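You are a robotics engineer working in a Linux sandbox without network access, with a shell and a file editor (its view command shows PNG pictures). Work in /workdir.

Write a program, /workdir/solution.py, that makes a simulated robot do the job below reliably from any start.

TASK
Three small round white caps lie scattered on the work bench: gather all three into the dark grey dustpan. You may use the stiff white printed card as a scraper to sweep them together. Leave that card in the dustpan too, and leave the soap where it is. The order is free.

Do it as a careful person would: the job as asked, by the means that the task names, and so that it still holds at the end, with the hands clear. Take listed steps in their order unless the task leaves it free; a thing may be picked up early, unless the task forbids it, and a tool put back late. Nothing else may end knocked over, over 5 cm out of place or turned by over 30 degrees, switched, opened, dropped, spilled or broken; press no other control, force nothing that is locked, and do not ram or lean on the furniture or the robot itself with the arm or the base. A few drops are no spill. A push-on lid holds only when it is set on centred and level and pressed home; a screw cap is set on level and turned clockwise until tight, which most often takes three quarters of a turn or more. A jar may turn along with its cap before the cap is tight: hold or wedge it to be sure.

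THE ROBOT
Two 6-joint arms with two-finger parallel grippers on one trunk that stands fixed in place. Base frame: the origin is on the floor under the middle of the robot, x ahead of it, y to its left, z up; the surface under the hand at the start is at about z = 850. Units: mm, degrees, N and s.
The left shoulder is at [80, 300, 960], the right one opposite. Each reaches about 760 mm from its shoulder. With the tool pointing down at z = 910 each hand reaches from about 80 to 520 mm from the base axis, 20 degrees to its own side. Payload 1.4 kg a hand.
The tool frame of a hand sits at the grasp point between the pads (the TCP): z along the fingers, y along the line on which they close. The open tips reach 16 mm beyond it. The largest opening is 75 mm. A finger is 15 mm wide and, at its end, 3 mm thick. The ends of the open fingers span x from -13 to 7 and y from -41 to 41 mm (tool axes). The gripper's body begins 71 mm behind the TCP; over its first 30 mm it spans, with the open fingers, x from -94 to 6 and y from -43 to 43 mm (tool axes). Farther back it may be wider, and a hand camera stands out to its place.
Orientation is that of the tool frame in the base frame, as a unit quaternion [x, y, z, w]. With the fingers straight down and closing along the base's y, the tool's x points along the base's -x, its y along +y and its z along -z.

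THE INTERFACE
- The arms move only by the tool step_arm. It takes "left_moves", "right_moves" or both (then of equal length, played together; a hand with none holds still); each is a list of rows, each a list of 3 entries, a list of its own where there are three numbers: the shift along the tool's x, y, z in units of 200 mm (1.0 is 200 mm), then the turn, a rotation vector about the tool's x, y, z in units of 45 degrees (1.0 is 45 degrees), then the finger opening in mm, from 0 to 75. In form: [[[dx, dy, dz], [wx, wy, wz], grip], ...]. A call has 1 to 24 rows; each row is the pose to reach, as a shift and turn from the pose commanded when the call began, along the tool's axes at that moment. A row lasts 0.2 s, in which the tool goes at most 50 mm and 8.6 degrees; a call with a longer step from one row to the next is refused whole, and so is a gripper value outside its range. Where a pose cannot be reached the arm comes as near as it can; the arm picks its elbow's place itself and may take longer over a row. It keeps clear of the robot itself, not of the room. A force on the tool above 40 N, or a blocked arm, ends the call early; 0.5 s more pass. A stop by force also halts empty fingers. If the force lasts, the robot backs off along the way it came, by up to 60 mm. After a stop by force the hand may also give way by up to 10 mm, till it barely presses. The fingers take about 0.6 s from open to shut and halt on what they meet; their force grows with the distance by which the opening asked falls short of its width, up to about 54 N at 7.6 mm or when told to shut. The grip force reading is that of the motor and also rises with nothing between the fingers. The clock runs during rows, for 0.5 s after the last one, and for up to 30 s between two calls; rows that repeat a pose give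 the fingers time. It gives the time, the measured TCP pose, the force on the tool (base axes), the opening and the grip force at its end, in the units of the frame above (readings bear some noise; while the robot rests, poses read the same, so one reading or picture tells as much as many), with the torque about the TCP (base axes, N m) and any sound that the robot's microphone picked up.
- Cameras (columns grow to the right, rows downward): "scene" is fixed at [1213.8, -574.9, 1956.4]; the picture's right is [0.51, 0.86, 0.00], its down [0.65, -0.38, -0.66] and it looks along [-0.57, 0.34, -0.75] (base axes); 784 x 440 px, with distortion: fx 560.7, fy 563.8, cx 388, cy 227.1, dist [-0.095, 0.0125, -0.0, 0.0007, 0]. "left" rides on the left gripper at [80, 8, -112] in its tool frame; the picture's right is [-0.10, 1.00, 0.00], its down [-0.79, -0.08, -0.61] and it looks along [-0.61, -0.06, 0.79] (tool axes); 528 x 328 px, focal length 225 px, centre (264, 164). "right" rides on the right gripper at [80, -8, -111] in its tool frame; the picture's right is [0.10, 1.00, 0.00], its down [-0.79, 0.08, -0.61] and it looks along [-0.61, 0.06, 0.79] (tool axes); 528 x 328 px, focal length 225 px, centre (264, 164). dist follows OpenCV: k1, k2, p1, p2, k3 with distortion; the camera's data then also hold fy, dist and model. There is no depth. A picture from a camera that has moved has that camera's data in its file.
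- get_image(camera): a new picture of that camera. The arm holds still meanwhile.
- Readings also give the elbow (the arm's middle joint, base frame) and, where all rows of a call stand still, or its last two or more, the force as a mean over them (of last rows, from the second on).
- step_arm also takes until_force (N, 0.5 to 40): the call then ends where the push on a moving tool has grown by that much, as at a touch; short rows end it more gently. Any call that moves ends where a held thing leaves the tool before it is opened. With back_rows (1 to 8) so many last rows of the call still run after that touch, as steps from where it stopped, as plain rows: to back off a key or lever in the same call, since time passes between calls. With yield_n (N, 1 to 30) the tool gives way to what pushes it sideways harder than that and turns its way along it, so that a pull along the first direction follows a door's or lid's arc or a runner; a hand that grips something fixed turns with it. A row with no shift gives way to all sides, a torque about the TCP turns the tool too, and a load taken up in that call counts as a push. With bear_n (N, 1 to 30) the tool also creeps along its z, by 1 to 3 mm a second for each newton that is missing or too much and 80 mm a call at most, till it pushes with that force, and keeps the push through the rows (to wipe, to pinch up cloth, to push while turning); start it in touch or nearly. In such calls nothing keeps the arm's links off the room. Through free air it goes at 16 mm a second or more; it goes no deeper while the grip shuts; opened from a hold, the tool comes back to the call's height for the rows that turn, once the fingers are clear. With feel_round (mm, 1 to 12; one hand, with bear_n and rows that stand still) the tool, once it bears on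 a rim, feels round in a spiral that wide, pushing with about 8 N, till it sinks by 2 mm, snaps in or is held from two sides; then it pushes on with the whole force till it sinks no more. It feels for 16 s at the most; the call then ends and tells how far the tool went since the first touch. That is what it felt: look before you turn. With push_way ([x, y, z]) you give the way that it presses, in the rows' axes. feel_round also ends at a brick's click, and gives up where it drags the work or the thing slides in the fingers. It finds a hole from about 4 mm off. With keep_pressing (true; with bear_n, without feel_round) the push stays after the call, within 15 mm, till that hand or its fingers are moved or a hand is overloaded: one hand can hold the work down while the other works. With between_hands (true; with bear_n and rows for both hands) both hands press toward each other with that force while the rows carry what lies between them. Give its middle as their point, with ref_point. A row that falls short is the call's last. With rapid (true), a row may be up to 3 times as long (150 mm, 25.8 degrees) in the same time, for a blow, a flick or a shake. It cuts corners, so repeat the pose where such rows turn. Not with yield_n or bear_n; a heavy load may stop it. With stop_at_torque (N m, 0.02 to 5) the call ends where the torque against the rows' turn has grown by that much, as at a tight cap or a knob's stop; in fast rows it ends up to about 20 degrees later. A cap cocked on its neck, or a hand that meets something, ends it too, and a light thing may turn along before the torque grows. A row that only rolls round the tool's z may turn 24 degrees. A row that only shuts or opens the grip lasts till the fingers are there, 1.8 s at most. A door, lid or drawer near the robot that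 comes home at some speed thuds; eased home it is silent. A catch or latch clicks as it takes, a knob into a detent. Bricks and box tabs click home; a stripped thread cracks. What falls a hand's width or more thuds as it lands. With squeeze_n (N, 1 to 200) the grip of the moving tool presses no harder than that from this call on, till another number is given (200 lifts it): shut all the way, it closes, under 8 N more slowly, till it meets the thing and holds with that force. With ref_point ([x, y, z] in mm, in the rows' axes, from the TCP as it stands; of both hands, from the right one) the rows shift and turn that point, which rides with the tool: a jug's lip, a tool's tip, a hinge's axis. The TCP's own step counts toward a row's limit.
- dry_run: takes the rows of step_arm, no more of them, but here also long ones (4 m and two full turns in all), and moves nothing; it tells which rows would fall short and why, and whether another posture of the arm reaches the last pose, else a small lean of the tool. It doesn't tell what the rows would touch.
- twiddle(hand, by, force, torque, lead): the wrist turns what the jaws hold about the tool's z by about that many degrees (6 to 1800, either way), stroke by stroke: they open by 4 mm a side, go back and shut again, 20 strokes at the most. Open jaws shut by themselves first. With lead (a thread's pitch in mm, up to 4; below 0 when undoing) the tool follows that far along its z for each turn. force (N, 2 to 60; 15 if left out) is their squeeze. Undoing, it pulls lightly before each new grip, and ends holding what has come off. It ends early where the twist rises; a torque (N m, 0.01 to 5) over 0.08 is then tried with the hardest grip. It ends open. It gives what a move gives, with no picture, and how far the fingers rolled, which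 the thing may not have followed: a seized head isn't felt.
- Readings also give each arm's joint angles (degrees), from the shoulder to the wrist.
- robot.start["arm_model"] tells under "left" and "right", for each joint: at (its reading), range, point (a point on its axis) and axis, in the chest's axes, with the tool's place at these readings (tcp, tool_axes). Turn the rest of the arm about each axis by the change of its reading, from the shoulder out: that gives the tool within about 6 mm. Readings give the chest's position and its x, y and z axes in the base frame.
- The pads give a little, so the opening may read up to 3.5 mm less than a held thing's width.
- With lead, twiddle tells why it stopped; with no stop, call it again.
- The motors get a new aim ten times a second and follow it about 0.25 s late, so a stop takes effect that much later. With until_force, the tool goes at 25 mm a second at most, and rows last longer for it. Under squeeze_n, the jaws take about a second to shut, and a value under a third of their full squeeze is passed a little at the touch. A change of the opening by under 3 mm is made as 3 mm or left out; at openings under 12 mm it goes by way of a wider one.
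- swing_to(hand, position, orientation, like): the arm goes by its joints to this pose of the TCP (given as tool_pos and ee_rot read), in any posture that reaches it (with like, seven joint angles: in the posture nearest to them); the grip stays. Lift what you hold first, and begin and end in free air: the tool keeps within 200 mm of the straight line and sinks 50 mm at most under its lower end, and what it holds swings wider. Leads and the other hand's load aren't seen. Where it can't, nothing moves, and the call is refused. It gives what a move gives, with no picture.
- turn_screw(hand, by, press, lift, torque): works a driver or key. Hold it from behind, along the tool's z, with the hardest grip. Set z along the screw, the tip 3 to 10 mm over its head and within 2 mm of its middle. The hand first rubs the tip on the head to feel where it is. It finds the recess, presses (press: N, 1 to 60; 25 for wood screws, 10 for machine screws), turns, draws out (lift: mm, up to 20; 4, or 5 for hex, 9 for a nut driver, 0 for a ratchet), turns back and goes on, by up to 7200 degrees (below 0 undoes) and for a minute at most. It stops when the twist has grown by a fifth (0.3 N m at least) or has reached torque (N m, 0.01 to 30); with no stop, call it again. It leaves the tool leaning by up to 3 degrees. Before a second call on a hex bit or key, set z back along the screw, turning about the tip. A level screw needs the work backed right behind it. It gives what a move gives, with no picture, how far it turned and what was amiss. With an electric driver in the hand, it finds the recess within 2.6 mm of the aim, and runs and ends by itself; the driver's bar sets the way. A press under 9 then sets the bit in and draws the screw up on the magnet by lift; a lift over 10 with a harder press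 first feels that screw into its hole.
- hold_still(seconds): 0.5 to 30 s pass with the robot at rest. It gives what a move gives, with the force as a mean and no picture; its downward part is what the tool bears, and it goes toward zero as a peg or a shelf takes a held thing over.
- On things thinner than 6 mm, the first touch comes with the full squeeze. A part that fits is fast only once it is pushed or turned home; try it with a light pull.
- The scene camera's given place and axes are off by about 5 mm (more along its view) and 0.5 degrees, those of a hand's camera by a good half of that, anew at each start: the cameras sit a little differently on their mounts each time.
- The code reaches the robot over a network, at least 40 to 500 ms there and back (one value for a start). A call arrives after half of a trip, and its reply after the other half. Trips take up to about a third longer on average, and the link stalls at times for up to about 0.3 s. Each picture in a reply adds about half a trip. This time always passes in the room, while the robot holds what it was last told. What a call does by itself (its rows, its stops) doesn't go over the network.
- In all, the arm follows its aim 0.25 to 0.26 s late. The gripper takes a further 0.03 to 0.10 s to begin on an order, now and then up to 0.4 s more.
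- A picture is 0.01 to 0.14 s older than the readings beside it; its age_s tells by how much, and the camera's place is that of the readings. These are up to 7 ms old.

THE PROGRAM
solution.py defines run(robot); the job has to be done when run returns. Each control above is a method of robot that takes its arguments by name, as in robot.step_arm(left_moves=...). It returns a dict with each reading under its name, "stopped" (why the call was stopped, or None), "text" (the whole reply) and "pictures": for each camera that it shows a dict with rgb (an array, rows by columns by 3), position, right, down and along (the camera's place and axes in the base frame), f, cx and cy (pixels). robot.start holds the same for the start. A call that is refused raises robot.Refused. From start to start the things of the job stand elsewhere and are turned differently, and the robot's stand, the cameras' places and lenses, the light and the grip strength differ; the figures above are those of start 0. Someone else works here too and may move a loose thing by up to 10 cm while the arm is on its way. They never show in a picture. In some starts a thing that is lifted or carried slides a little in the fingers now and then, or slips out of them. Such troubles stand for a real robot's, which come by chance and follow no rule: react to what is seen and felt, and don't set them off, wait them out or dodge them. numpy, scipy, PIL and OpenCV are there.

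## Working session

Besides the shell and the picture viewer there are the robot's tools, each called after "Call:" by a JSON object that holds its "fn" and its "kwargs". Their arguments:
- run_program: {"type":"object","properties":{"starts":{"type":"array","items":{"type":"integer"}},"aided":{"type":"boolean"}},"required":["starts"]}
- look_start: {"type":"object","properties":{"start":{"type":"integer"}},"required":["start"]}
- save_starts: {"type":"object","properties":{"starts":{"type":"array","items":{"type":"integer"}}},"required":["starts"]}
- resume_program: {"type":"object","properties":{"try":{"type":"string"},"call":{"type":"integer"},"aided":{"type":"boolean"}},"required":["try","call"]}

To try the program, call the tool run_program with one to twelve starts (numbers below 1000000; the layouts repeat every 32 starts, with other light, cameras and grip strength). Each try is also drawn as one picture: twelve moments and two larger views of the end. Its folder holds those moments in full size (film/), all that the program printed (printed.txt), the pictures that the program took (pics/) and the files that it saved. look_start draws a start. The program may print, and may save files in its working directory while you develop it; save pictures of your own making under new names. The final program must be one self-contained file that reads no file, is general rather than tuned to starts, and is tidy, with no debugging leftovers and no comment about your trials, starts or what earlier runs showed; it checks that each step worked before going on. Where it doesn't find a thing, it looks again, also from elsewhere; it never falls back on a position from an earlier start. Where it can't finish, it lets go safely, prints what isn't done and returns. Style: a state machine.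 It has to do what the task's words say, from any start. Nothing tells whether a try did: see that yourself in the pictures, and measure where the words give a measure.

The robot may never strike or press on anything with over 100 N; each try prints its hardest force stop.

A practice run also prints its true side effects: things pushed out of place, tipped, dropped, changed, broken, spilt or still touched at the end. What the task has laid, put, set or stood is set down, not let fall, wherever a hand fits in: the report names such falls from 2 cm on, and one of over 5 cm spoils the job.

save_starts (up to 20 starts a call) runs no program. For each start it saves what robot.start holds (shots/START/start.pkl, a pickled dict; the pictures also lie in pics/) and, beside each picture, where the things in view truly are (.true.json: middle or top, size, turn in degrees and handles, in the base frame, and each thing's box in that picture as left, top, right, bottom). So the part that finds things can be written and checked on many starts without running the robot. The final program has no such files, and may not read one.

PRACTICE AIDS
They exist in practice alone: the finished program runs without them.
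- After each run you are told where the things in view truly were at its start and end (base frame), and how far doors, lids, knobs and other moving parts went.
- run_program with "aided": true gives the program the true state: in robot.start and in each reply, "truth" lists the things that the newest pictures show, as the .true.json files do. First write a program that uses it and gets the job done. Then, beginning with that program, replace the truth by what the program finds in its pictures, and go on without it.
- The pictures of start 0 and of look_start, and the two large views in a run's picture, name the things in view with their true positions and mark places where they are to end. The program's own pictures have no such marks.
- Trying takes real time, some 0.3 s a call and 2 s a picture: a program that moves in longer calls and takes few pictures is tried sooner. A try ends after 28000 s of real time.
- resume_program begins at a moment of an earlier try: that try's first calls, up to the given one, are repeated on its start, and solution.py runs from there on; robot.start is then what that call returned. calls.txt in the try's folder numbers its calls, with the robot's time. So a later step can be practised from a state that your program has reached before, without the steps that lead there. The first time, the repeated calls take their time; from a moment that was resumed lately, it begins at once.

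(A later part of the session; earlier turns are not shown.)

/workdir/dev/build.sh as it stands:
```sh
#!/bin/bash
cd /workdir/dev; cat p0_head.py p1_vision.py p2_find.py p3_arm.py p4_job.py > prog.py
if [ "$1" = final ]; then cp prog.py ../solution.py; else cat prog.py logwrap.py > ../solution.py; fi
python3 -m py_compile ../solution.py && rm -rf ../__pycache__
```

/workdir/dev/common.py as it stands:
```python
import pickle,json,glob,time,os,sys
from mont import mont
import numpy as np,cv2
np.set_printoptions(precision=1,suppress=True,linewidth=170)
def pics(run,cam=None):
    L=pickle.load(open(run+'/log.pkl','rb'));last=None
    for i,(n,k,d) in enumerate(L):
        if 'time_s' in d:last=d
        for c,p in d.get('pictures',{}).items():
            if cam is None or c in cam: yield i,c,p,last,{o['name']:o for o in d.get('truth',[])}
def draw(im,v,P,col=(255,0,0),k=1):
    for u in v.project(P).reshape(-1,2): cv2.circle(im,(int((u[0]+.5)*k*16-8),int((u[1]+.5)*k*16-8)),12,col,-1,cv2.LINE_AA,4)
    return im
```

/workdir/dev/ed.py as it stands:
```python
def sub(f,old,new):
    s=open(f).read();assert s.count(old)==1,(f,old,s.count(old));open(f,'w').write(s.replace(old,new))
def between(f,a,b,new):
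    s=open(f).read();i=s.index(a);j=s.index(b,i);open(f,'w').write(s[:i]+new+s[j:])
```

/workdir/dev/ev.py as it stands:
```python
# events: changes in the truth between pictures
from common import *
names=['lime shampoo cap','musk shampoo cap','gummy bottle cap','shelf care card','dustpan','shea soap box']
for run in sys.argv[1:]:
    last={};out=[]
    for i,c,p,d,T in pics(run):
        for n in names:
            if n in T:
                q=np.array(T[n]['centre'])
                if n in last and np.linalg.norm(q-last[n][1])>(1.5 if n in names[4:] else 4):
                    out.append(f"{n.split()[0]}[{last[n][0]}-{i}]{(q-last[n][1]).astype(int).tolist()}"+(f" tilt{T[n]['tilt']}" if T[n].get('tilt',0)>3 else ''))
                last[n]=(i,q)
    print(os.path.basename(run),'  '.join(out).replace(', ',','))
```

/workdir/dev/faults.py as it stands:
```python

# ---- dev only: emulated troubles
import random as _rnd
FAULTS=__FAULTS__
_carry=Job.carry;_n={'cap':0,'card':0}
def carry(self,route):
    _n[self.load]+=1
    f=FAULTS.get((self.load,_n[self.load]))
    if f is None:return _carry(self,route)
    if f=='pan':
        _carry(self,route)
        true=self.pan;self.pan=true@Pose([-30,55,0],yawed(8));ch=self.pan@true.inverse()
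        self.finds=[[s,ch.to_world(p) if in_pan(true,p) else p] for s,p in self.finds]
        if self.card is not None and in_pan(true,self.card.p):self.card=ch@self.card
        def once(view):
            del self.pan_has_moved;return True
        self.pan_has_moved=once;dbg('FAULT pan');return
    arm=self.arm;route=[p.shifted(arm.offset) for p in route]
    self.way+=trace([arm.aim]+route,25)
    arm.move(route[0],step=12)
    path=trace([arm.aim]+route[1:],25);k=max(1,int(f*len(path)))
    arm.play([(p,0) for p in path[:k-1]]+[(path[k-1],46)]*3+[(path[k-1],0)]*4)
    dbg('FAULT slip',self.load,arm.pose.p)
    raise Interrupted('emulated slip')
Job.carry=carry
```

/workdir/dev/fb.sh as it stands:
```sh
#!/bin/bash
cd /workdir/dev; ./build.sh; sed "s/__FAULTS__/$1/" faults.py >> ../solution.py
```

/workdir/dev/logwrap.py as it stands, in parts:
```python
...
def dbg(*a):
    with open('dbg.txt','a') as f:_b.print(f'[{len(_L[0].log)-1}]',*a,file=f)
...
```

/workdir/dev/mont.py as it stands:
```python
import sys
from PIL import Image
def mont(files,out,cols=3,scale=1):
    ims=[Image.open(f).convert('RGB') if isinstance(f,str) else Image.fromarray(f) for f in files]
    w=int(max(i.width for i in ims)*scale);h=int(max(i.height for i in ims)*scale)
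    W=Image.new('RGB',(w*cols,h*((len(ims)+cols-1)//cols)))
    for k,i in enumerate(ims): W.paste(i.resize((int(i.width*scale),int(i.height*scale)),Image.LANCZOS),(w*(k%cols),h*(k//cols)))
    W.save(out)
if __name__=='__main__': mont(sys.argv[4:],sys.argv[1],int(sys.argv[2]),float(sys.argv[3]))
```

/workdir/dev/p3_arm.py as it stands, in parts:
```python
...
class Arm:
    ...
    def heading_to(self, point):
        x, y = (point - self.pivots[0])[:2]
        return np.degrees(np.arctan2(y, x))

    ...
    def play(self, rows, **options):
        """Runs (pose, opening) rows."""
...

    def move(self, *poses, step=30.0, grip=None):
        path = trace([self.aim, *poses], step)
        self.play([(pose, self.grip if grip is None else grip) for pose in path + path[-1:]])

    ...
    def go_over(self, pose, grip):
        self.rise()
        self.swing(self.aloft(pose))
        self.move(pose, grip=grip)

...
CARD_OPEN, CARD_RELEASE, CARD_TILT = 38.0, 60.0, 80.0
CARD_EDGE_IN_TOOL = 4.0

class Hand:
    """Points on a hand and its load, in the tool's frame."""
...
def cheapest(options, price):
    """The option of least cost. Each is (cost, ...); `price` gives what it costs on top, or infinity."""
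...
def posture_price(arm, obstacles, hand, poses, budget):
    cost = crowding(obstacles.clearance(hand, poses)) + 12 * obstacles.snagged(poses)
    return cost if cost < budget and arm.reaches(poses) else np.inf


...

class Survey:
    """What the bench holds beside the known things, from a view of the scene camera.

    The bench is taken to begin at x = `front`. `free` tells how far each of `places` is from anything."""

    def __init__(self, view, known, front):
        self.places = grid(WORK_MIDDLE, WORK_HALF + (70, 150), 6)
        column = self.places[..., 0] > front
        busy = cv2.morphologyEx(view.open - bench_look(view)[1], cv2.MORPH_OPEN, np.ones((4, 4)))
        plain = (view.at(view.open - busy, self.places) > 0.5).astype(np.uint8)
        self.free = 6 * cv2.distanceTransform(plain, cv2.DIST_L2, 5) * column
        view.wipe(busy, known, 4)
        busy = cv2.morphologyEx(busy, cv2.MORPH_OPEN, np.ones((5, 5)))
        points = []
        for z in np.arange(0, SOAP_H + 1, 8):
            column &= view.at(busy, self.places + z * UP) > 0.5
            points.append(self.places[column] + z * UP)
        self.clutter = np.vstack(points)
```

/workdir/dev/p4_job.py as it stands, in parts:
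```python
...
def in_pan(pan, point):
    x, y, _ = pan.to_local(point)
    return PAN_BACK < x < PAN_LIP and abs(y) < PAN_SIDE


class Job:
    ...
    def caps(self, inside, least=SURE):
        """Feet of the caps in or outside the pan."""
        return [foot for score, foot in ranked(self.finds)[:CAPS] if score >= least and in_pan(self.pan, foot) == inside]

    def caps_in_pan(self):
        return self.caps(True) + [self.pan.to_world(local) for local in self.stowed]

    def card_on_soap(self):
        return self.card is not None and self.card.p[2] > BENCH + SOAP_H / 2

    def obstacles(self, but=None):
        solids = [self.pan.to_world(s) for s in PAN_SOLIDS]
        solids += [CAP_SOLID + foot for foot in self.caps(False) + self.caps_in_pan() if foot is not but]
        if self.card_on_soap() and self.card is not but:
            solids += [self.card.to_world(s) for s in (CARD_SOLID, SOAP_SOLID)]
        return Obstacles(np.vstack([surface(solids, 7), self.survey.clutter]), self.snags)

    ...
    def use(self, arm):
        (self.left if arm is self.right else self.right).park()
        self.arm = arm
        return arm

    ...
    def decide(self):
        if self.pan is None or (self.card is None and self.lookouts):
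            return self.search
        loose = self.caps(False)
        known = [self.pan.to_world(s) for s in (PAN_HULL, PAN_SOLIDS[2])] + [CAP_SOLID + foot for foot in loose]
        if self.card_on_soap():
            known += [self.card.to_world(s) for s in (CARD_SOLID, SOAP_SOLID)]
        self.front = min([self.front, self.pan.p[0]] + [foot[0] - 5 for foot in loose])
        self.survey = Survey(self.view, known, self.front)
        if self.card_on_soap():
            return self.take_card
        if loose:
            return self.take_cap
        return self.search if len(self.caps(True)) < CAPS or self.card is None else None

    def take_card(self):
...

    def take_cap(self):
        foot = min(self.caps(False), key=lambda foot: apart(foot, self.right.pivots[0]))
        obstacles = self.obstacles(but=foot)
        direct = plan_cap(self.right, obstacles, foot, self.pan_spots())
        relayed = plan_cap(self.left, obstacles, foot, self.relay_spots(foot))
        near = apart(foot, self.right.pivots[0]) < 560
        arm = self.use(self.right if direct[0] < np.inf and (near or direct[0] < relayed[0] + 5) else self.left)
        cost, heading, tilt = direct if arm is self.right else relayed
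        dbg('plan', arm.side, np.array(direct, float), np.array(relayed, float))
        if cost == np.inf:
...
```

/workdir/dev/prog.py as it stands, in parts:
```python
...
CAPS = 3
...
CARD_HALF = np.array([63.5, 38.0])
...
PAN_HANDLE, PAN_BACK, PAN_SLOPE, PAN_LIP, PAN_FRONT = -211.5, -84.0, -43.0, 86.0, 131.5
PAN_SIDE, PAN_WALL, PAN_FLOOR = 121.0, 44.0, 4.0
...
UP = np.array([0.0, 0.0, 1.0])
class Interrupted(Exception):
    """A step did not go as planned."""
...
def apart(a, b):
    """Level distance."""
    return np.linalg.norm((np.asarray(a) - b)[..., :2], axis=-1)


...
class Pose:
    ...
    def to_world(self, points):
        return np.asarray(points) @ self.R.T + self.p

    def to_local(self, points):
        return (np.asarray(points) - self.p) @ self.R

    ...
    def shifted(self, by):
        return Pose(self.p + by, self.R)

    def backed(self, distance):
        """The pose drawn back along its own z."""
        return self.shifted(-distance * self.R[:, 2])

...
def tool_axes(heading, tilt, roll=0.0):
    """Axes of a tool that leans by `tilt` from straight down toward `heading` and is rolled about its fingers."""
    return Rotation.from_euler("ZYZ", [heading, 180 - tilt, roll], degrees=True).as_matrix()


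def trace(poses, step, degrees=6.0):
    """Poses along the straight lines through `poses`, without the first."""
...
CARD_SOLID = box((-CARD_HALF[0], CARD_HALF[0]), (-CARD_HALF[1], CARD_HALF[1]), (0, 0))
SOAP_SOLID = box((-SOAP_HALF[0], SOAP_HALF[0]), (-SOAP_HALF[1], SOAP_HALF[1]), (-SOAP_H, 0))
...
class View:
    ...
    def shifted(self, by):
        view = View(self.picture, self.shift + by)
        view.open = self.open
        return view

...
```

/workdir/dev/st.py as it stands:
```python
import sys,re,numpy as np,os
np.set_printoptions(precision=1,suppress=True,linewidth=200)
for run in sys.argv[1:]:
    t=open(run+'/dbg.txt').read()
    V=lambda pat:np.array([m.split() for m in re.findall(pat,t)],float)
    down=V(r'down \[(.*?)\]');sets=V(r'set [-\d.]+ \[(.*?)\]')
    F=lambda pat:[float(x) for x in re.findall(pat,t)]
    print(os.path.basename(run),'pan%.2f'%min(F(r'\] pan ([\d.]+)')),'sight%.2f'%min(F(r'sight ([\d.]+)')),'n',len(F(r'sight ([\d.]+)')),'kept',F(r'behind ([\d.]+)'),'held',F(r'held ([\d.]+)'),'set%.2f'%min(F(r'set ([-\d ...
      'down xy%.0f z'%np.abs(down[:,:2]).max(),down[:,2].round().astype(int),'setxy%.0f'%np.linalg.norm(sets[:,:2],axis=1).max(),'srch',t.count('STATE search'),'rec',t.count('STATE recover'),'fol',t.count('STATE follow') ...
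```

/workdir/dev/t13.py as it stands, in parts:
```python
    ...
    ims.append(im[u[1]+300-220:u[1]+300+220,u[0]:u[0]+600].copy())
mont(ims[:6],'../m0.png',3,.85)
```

```bash
cd /workdir/dev; grep -h "FAULT\|follow " ../runs/015*/dbg.txt | cut -c1-100 | tr '\n' ';'; echo; python3 ev.py ../runs/015* | cut -c1-700; python3 st.py ../runs/015*; ./fb.sh "{('card',1):0.45}"
```

```text
[21] FAULT pan;[24] follow 1.08 [57.6 25.5 -0.1] -8.055752290522221;[48] FAULT slip cap [431.   -9.6 891.9];[90] FAULT slip cap [426.2  91.  905.6];[108] FAULT pan;[127] follow 1.09 [-0.4  0.  -0.1] 0.05565594298367671;[151] FAULT slip cap [439.2  62.8 922.8];[21] FAULT pan;[24] follow 0.98 [-45.1 -43.1  -0.1] -8.013300599437159;[46] FAULT slip cap [325.9 -23.2 940.5];[80] FAULT slip cap [366.  120.1 894.9];[98] FAULT pan;[102] follow 0.96 [-45.3 -43.2  -0.1] -7.982900588980186;[131] FAULT slip cap [377.3  96.9 911.6];[21] FAULT pan;[24] follow 0.99 [54.8 29.6 -0.3] -7.996001730006199;[48] FAULT slip cap [471.3 -56.2 892.3];[84] FAULT slip cap [469.2  50.1 893. ];[100] FAULT pan;[119] follow 0.99 [-0.5 -0.1 -0.3] -0.03261231601625525;[148] FAULT slip cap [483.8  20.2 934.4];[21] FAULT pan;[24] follow 1.05 [55.  30.2  0. ] -7.996694017133706;[46] FAULT slip cap [423.2 -10.  894.6];[82] FAULT slip cap [426.1 104.  888.4];[101] FAULT pan;[104] follow 1.05 [55.  30.2 -0. ] -8.003456632351032;[126] FAULT slip cap [437.6  78.4 915.1];
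015_start100023 shelf[15-18][-1,-2,31] tilt10  shelf[19-22][17,-287,-9] tilt34  shelf[22-24][-17,287,14] tilt9  shelf[25-28][18,-288,-16] tilt34  shelf[28-35][-11,1,-80]  lime[44-46][3,-3,0]  lime[46-54][12,-48,0]  lime[69-72][46,-229,29]  lime[72-77][0,0,-25]  musk[87-96][-2,-64,0]  musk[105-113][-6,-126,0]  musk[125-127][-2,-1,26]  musk[128-131][5,-186,28]  musk[131-136][0,-2,-50]  dustpan[131-136][1,-2,0]  gummy[148-157][-108,-128,0]  gummy[164-172][-32,-92,0]  gummy[184-187][22,-267,74]  gummy[187-192][-3,0,-71]
015_start100024 shelf[15-18][1,-1,34] tilt10  shelf[19-22][0,-357,1] tilt42  shelf[22-24][2,355,8] tilt9  shelf[25-28][-3,-356,-9] tilt42  shelf[28-35][-15,0,-94]  lime[44-50][-26,-63,0]  lime[57-59][-4,1,1]  lime[59-62][25,-296,78]  lime[62-67][7,0,-75]  musk[77-86][-9,-50,0]  musk[95-99][51,-459,73]  musk[99-102][-47,457,-13]  musk[103-106][44,-452,10]  lime[106-111][2,5,0]  musk[106-111][4,0,-66]  dustpan[106-111][3,5,0]  gummy[128-137][-123,-95,0]  gummy[148-150][-5,4,0]  gummy[150-153][30,-377,78] tilt7  gummy[153-158][2,0,-74]
015_start100025 shelf[15-18][0,-2,34] tilt10  shelf[19-22][9,-277,-19] tilt33  shelf[22-24][-8,275,24] tilt10  shelf[25-28][9,-275,-22] tilt33  shelf[28-35][-8,-3,-77]  lime[46-54][-7,-50,0]  lime[63-66][57,-251,56]  lime[66-71][2,0,-52]  musk[81-90][-7,-68,0]  musk[97-105][-7,-116,0]  musk[117-119][-3,-2,24]  musk[120-123][-4,-189,27]  musk[123-128][-3,-2,-47]  dustpan[123-128][-2,0,0]  gummy[145-154][-125,-133,0]  gummy[169-172][38,-266,56] tilt6  gummy[172-177][2,1,-52]  dustpan[172-177][-2,2,0]
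015_start100026 shelf[15-18][0,-1,34] tilt10  shelf[19-22][8,-281,-17] tilt34  shelf[22-24][-7,280,25] tilt8  shelf[25-28][5,-281,-24] tilt34  shelf[28-35][-9,3,-78]  lime[44-52][8,-49,0]  lime[61-64][46,-243,31]  lime[64-69][2,0,-27]  musk[79-88][-5,-73,0]  musk[99-102][-16,-305,31]  musk[102-104][18,299,8] tilt4  musk[105-108][-19,-298,-8]  musk[108-113][0,-1,-27]  gummy[123-132][-124,-122,0]  gummy[145-148][47,-284,49]  gummy[148-153][1,1,-45]
015_start100023 pan1.09 sight0.55 n 33 kept [0.26] held [0.94] set0.60 w 0.0 down xy2 z [-2  4  0 -3  2 -2] setxy8 srch 0 rec 3 fol 2
015_start100024 pan0.96 sight0.62 n 23 kept [0.19] held [0.99] set0.71 w 0.0 down xy2 z [ 0 -3 -6 -3] setxy9 srch 2 rec 3 fol 2
015_start100025 pan0.97 sight0.65 n 28 kept [0.11] held [0.99] set0.70 w 0.0 down xy2 z [-2 -2  1 -2  1] setxy9 srch 2 rec 3 fol 2
015_start100026 pan1.04 sight0.49 n 22 kept [0.26] held [1.0] set0.48 w 0.0 down xy2 z [-2  2  0 -3] setxy9 srch 1 rec 3 fol 2
```

Call:
{"fn": "run_program", "kwargs": {"starts": [100010,100027], "aided": true}}

```text
start 100010: the program ran to its end; ended at 178 s after 103 calls; force stops 0; side effects: none; picture: runs/016_start100010/film.png
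truly, at the start (base frame, mm): lime shampoo cap middle [410.0, -30.0, 860.0], turned 90.0 degrees; dustpan middle [473.0, -417.0, 882.0], turned 83.0 degrees; gummy bottle cap middle [560.0, 120.0, 860.0], turned 90.0 degrees; musk shampoo cap middle [430.0, 90.0, 860.0], turned 90.0 degrees; shelf care card middle [550.0, -20.0, 914.0], turned 90.0 degrees; shea soap box middle [550.0, -20.0, 882.0], turned 90.0 degrees; self-inking stamp middle [670.0, -520.0, 894.0], turned -90.0 degrees; stamp's sprung foot middle [670.0, -520.0, 869.0], slid to -0.0 (shut 0.0, open 12.0); dusty rose soap pack middle [730.0, 195.0, 879.0], turned 90.0 degrees; sticky herbal soap pack middle [730.0, -180.0, 878.0], turned 90.0 degrees; dusty aqua soap pack middle [720.0, -50.0, 878.0], turned 90.0 degrees; dusty lemon soap pack middle [740.0, 80.0, 878.0], turned 90.0 degrees
truly, at the end (base frame, mm): lime shampoo cap middle [543.0, -382.0, 864.0], turned 41.0 degrees; dustpan middle [473.0, -417.0, 882.0], turned 83.0 degrees; gummy bottle cap middle [409.0, -331.0, 864.0], turned 66.0 degrees; musk shampoo cap middle [467.0, -369.0, 864.0], turned 33.0 degrees; shelf care card middle [585.0, -152.0, 850.0], turned 85.0 degrees
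truly, parts that move: stamp's sprung foot slides from 0 (shut) to 12 (open) mm: -0 at the start, -0 to -0 on the way, -0 at the end; kitchen scale tare button slides from 0 (shut) to 2 (open) mm: -0 at the start, -0 to -0 on the way, -0 at the end; scan key slides from 0 (shut) to 2 (open) mm: -0 at the start, -0 to -0 on the way, -0 at the end; print key slides from 0 (shut) to 2 (open) mm: -0 at the start, -0 to -0 on the way, -0 at the end
lay_card: emulated slip
Not done: the card was not seen in the dustpan.

start 100027: the program ran to its end; ended at 186 s after 105 calls; force stops 0; side effects: none; picture: runs/016_start100027/film.png
truly, at the start (base frame, mm): lime shampoo cap middle [460.0, 20.0, 860.0], turned 90.0 degrees; dustpan middle [521.0, -264.0, 882.0], turned 78.0 degrees; gummy bottle cap middle [610.0, 170.0, 860.0], turned 90.0 degrees; musk shampoo cap middle [480.0, 140.0, 860.0], turned 90.0 degrees; shelf care card middle [600.0, 30.0, 914.0], turned 90.0 degrees; shea soap box middle [600.0, 30.0, 882.0], turned 90.0 degrees; dusty rose soap pack middle [780.0, 245.0, 879.0], turned 90.0 degrees; dusty lemon soap pack middle [790.0, 130.0, 878.0], turned 90.0 degrees; self-inking stamp middle [720.0, -470.0, 894.0], turned -90.0 degrees; stamp's sprung foot middle [720.0, -470.0, 869.0], slid to -0.0 (shut 0.0, open 12.0)
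truly, at the end (base frame, mm): lime shampoo cap middle [574.0, -237.0, 864.0], turned 57.0 degrees; dustpan middle [522.0, -263.0, 882.0], turned 78.0 degrees; gummy bottle cap middle [536.0, -175.0, 864.0], turned 40.0 degrees; musk shampoo cap middle [475.0, -199.0, 864.0], turned 57.0 degrees; shelf care card middle [640.0, -50.0, 851.0], turned 54.0 degrees
truly, parts that move: stamp's sprung foot slides from 0 (shut) to 12 (open) mm: -0 at the start, -0 to -0 on the way, -0 at the end; kitchen scale tare button slides from 0 (shut) to 2 (open) mm: -0 at the start, -0 to -0 on the way, -0 at the end; scan key slides from 0 (shut) to 2 (open) mm: -0 at the start, -0 to -0 on the way, -0 at the end
lay_card: emulated slip
Not done: the card was not seen in the dustpan.
```

```bash
cd /workdir/dev; grep -h "card \|FAULT" ../runs/016*/dbg.txt | cut -c1-100; tail -3 ../runs/016_start100010/calls.txt; python3 - <<'E'
from ed import *
sub('p3_arm.py','class Survey:','''def plan_drag(arm, obstacles, pan, card):
    """Tool poses that slide a card from the bench into the pan, with the fingertips on its leading half."""
    x, y, _ = pan.to_local(card.p)
    lane, reach = np.clip(y, -35, 35), np.hypot(*CARD_HALF)
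    turning = [(max(x - abs(y - lane), PAN_FRONT + reach), lane, 0)] if y != lane else []
    way = [card.p, *pan.to_world(turning + [(10, lane, PAN_FLOOR)])]
    lead = 15 * (way[1] - way[0]) / apart(way[1], way[0])
    swept = trace([Pose(point + 12 * UP) for point in way], 20)
    if obstacles.tree.query([pose.p for pose in swept[2:]], distance_upper_bound=CARD_HALF[1])[0].min(initial=np.inf) < np.inf:
        raise Interrupted("the card's way into the pan is blocked")
    hand = Hand(0)

    def poses(tilt, swivel):
        R = tool_axes(arm.heading_to(way[1]) + swivel, tilt)
        return [Pose(point + lead * (1, 1, 0) - FINGERTIP * R[:, 2], R) for point in way]

    def price(budget, path):
        return posture_price(arm, obstacles, hand, [path[0].backed(60), path[0], *trace(path, 30)], budget)

    path = cheapest([(0.2 * tilt + 0.05 * abs(swivel), poses(tilt, swivel))
                     for tilt in (10, 20, 30, 40) for swivel in (0, 30, -30)], price)[1]
    if path is None:
        raise Interrupted("the card is out of reach")
    return path[0]


class Survey:''')
sub('p3_arm.py','CARD_EDGE_IN_TOOL = 4.0','CARD_EDGE_IN_TOOL, FINGERTIP = 4.0, 16.0')
sub('p3_arm.py','''    def move(self, *poses''','''    def press_along(self, poses, force):
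        """Comes down along the fingers till they bear with `force`, and keeps that push through the poses."""
        path = [self.aim] * 10 + trace([self.aim, *poses], 10) + poses[-1:] * 2
        self.play([(pose, self.grip) for pose in path], bear_n=force)
        self.aim = self.pose

    def move(self, *poses''')
sub('p4_job.py','''        if self.card_on_soap():
            known += [self.card.to_world(s) for s in (CARD_SOLID, SOAP_SOLID)]
''','''        if self.card is not None:
            known += [self.card.to_world(s) for s in (CARD_SOLID, SOAP_SOLID)[:1 + self.card_on_soap()]]
''')
sub('p4_job.py','''        return self.search if len(self.caps(True)) < CAPS or self.card is None else None
''','''        if self.card is not None and not in_pan(self.pan, self.card.p):
            return self.drag_card
        return self.search if len(self.caps(True)) < CAPS or self.card is None else None
''')
sub('p4_job.py','''    def take_cap(self):
''','''    def drag_card(self):
        """A card that has fallen on the bench can't be pinched, so it is slid over the lip."""
        arm = self.use(self.right)
        path = [pose.shifted(arm.offset).backed(14) for pose in plan_drag(arm, self.obstacles(stowed=False), self.pan, self.card)]
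        dbg('drag', [p.p for p in path], path[0].R[:, 2])
        arm.go_over(path[0].backed(50), 0)
        arm.reach(path[0], step=12)
        lag = arm.aim.p - path[0].p
        arm.press_along([pose.shifted(lag) for pose in path[1:]], 4)
        dbg('dragged', arm.pose.p - path[-1].p)
        arm.move(arm.aim.backed(60), step=12)
        self.setbacks += 1
        return self.look_round

    def take_cap(self):
''')
sub('p4_job.py','def obstacles(self, but=None):','def obstacles(self, but=None, stowed=True):')
sub('p4_job.py','self.caps(False) + self.caps_in_pan() if foot is not but]','self.caps(False) + self.caps_in_pan() * stowed if foot is not but]')
E
./build.sh
```

```text
[7] card 0.94 [547.3 -26.  914. ] 89.90405237969372
[21] FAULT slip card [ 498.7 -167.6  977.9]
[25] card 0.92 [ 581.8 -158.3  852. ] 85.10760966785467
[45] card 0.92 [ 581.8 -158.4  852. ] 85.27087731360504
[65] card 0.92 [ 581.8 -158.4  852. ] 85.1971305986552
[83] card 0.92 [ 581.8 -158.4  852. ] 85.17710938886705
[103] card 0.92 [ 581.8 -158.4  852. ] 85.07246300044586
[103] Not done: the card was not seen in the dustpan.
[7] card 0.98 [601.4  28.9 914. ] 89.72826334916456
[21] FAULT slip card [583.6 -78.5 964.4]
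[25] card 0.95 [641.3 -51.5 852. ] 53.35824102291915
[45] card 0.94 [641.4 -51.6 852. ] 53.417935129522135
[67] card 0.94 [641.4 -51.5 852. ] 53.45544427079925
[85] card 0.94 [641.4 -51.5 852. ] 53.47674823470109
[105] card 0.95 [641.4 -51.5 852. ] 53.369284885846156
[105] Not done: the card was not seen in the dustpan.
101 175.8 s step_arm
102 177.4 s swing_to
103 177.7 s get_image
```

```bash
cd /workdir/dev; ./fb.sh "{('card',1):0.45}"
```

```text
(no output)
```

Call:
{"fn": "run_program", "kwargs": {"starts": [100010,100027], "aided": true}}

```text
start 100010: the program ran to its end; ended at 309 s after 165 calls; force stops 0; side effects: dustpan was pushed out of place; picture: runs/017_start100010/film.png
truly, at the start (base frame, mm): lime shampoo cap middle [410.0, -30.0, 860.0], turned 90.0 degrees; dustpan middle [473.0, -417.0, 882.0], turned 83.0 degrees; gummy bottle cap middle [560.0, 120.0, 860.0], turned 90.0 degrees; musk shampoo cap middle [430.0, 90.0, 860.0], turned 90.0 degrees; shelf care card middle [550.0, -20.0, 914.0], turned 90.0 degrees; shea soap box middle [550.0, -20.0, 882.0], turned 90.0 degrees; self-inking stamp middle [670.0, -520.0, 894.0], turned -90.0 degrees; stamp's sprung foot middle [670.0, -520.0, 869.0], slid to -0.0 (shut 0.0, open 12.0); dusty rose soap pack middle [730.0, 195.0, 879.0], turned 90.0 degrees; sticky herbal soap pack middle [730.0, -180.0, 878.0], turned 90.0 degrees; dusty aqua soap pack middle [720.0, -50.0, 878.0], turned 90.0 degrees; dusty lemon soap pack middle [740.0, 80.0, 878.0], turned 90.0 degrees
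truly, at the end (base frame, mm): 
truly, parts that move: stamp's sprung foot slides from 0 (shut) to 12 (open) mm: -0 at the start, -0 to -0 on the way, -0 at the end; kitchen scale tare button slides from 0 (shut) to 2 (open) mm: -0 at the start, -0 to -0 on the way, -0 at the end; scan key slides from 0 (shut) to 2 (open) mm: -0 at the start, -0 to -0 on the way, -0 at the end; print key slides from 0 (shut) to 2 (open) mm: -0 at the start, -0 to -0 on the way, -0 at the end; top pedestal drawer slides from 0 (shut) to 455 (open) mm: 0 at the start, 0 to 0 on the way, 0 at the end
lay_card: emulated slip
take_card: the card is not where it was
take_card: the card is not where it was
take_card: the card is not where it was
take_card: the card is not where it was
take_card: the card is not where it was
take_card: the card is not where it was
take_card: the card is not where it was
take_card: the card is not where it was
take_card: the card is not where it was
Not done: the card was not seen in the dustpan.

start 100027: the program ran to its end; ended at 520 s after 299 calls; force stops 0; side effects: none; picture: runs/017_start100027/film.png
truly, at the start (base frame, mm): lime shampoo cap middle [460.0, 20.0, 860.0], turned 90.0 degrees; dustpan middle [521.0, -264.0, 882.0], turned 78.0 degrees; gummy bottle cap middle [610.0, 170.0, 860.0], turned 90.0 degrees; musk shampoo cap middle [480.0, 140.0, 860.0], turned 90.0 degrees; shelf care card middle [600.0, 30.0, 914.0], turned 90.0 degrees; shea soap box middle [600.0, 30.0, 882.0], turned 90.0 degrees; dusty rose soap pack middle [780.0, 245.0, 879.0], turned 90.0 degrees; dusty lemon soap pack middle [790.0, 130.0, 878.0], turned 90.0 degrees; self-inking stamp middle [720.0, -470.0, 894.0], turned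 -90.0 degrees; stamp's sprung foot middle [720.0, -470.0, 869.0], slid to -0.0 (shut 0.0, open 12.0)
truly, at the end (base frame, mm): lime shampoo cap middle [575.0, -238.0, 864.0], turned 58.0 degrees; dustpan middle [521.0, -264.0, 882.0], turned 77.0 degrees; gummy bottle cap middle [535.0, -175.0, 864.0], turned 44.0 degrees; musk shampoo cap middle [479.0, -201.0, 864.0], turned 58.0 degrees; shelf care card middle [622.0, -51.0, 887.0], turned 85.0 degrees
truly, parts that move: stamp's sprung foot slides from 0 (shut) to 12 (open) mm: -0 at the start, -0 to -0 on the way, -0 at the end; kitchen scale tare button slides from 0 (shut) to 2 (open) mm: -0 at the start, -0 to -0 on the way, -0 at the end; scan key slides from 0 (shut) to 2 (open) mm: -0 at the start, -0 to -0 on the way, -0 at the end
lay_card: emulated slip
search: a pose is out of reach
drag_card: the card's way into the pan is blocked
Not done: the card was not seen in the dustpan.
```

```bash
cd /workdir/dev; for r in ../runs/017*; do grep -A14 "STATE drag_card" $r/dbg.txt | cut -c1-150 | head -32; python3 ev.py $r | cut -c1-600; done; python3 - <<'E'
from common import *
ims=[]
for run in ('017_start100010','017_start100027'):
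    P=[(i,p) for i,c,p,d,T in pics('../runs/'+run,('scene',)) if i>100][:2]
    for i,p in P:
        im=np.ascontiguousarray(p['rgb'][...,:3]).copy();cv2.putText(im,str(i),(5,22),0,.7,(255,255,0),2);ims.append(im)
mont(ims,'../m0.png',2,1)
E
```

```text
[103] STATE drag_card
[103] drag [array([ 556.8, -152.6,  883.4]), array([ 515.5, -183.1,  881.3]), array([ 491.3, -377.1,  885.4])] [ 0.3  0.1 -0.9]
[108] dragged [ 41.2  20.7 -15.8]
[109] STATE look_round
[112] pan 1.04 [ 436.1 -482.9  850.1] 72.37451320719589
[112] card 0.81 [ 575.2 -336.1  914. ] 71.82637450442252
[112] caps [(0.94, [498.0, -492.0]), (0.91, [428.0, -468.0]), (0.87, [375.0, -420.0]), (0.5, [662.0, -530.0]), (0.43, [758.0, 365.0]), (0.39, [280.0, 
[112] STATE decide
[112] STATE take_card
[112] how (3, 0, 6, 90)
[115] sight 0.31 [ 614.3 -286.1  942.1] [-4.7 -0.4 -3.7] err [ 50.5  13.4 101.7]
[115] take_card: the card is not where it was
[115] STATE recover
[115] STATE look_round
[118] pan 1.05 [ 436.2 -482.9  850.1] 72.37596246724107
017_start100010 shelf[15-18][1,0,38] tilt10  shelf[19-22][27,-126,-102] tilt180  lime[34-37][133,-353,40]  lime[37-42][2,0,-36]  musk[54-57][39,-460,34]  musk[57-62][1,0,-30]  gummy[72-80][-153,-118,0]  gummy[92-95][0,-335,32]  gummy[95-100][0,1,-28]
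[270] STATE drag_card
[270] drag_card: the card's way into the pan is blocked
[270] STATE recover
[270] STATE look_round
[272] pan 0.96 [ 528.1 -224.9  849.9] 76.86226472577651
[272] card 0.22 [668.8 162.6 914. ] 59.65709309811608
[272] caps [(0.83, [478.0, -205.0]), (0.82, [535.0, -178.0]), (0.8, [572.0, -245.0]), (0.46, [725.0, 142.0]), (0.4, [380.0, 90.0])]
[272] STATE decide
[272] STATE search
[275] card 0.24 [674.1 157.6 852. ] 63.31765239146118
[275] caps [(0.35, [732.0, 228.0]), (0.35, [778.0, -55.0]), (0.35, [732.0, 255.0]), (0.33, [572.0, -142.0])]
[275] STATE decide
[275] STATE search
[278] card 0.15 [417.3 238.9 852. ] 92.39410416405467
[278] caps [(0.78, [562.0, -205.0]), (0.33, [308.0, 98.0])]
017_start100027 shelf[15-18][0,-1,33] tilt10  shelf[19-22][22,-80,-60] tilt76  lime[65-68][115,-257,38]  lime[68-73][1,-1,-34]  musk[118-121][-3,-340,27]  musk[121-126][2,-1,-23]  gummy[162-170][-149,-160,0]  gummy[213-216][72,-185,26]  gummy[216-221][1,0,-22]
```

View /workdir/m0.png

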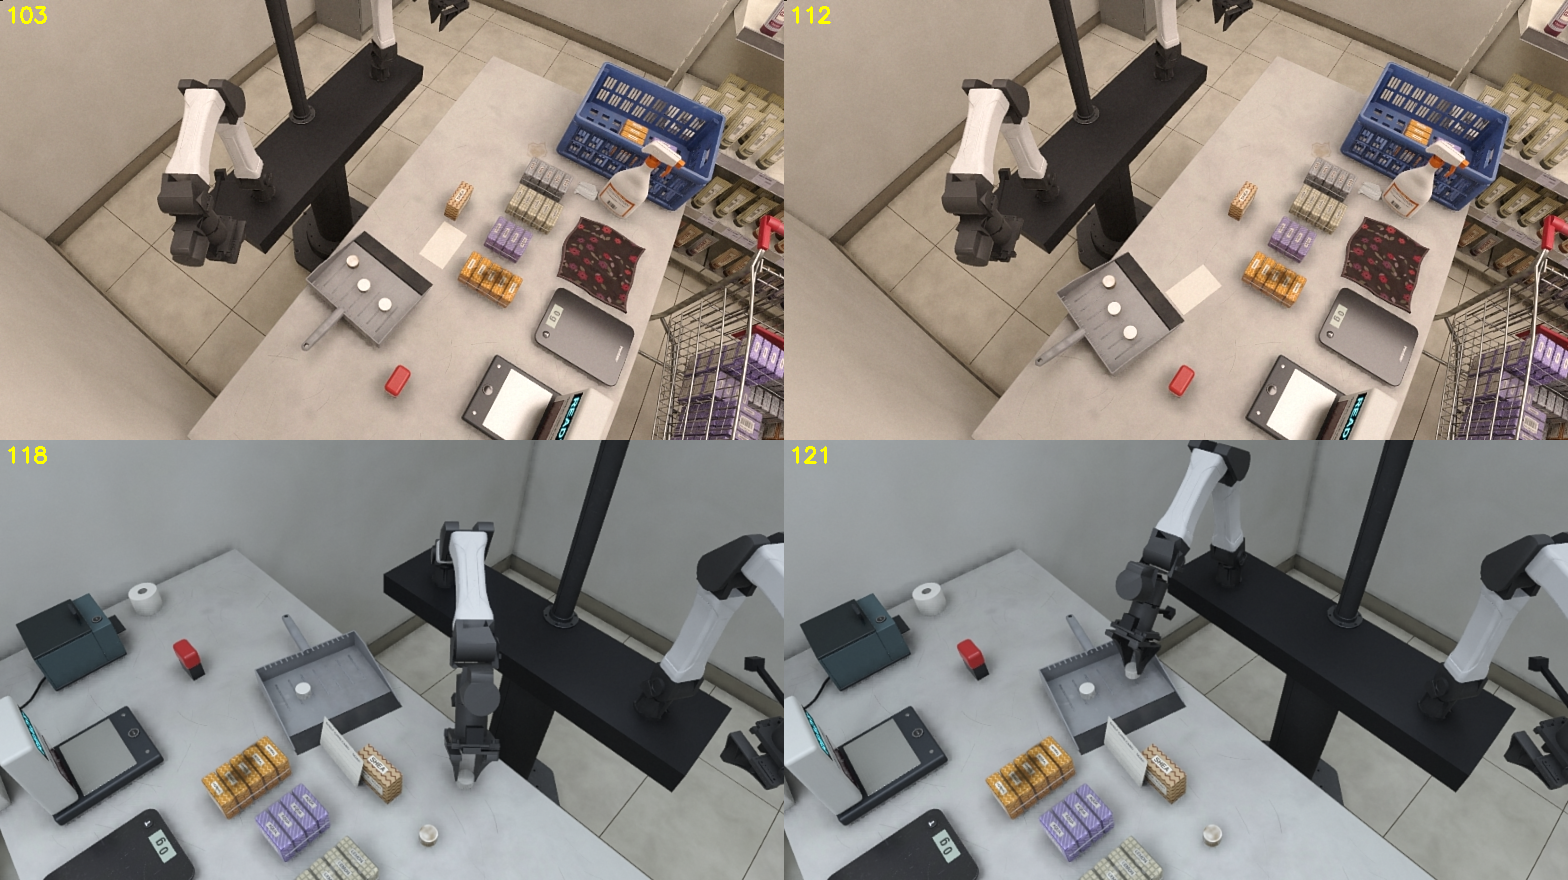

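```bash
cd /workdir/dev; mkdir -p attic; cp p3_arm.py attic/p3_drag.py; cp p4_job.py attic/p4_drag.py; python3 - <<'E'
from ed import *
between('p3_arm.py','def plan_drag(','class Survey:','')
sub('p3_arm.py','CARD_EDGE_IN_TOOL, FINGERTIP = 4.0, 16.0','CARD_EDGE_IN_TOOL = 4.0')
between('p3_arm.py','    def press_along(','    def move(self, *poses','')
sub('p4_job.py','''        if self.card is not None and not in_pan(self.pan, self.card.p):
            return self.drag_card
''','')
between('p4_job.py','    def drag_card(self):','    def take_cap(self):','')
sub('p4_job.py','def obstacles(self, but=None, stowed=True):','def obstacles(self, but=None):')
sub('p4_job.py','self.caps_in_pan() * stowed if','self.caps_in_pan() if')
sub('p4_job.py','''        if self.card is not None:
            known += [self.card.to_world(s) for s in (CARD_SOLID, SOAP_SOLID)[:1 + self.card_on_soap()]]
''','''        if self.card_on_soap():
            known += [self.card.to_world(s) for s in (CARD_SOLID, SOAP_SOLID)]
''')
E
./build.sh
```

```text
(no output)
```

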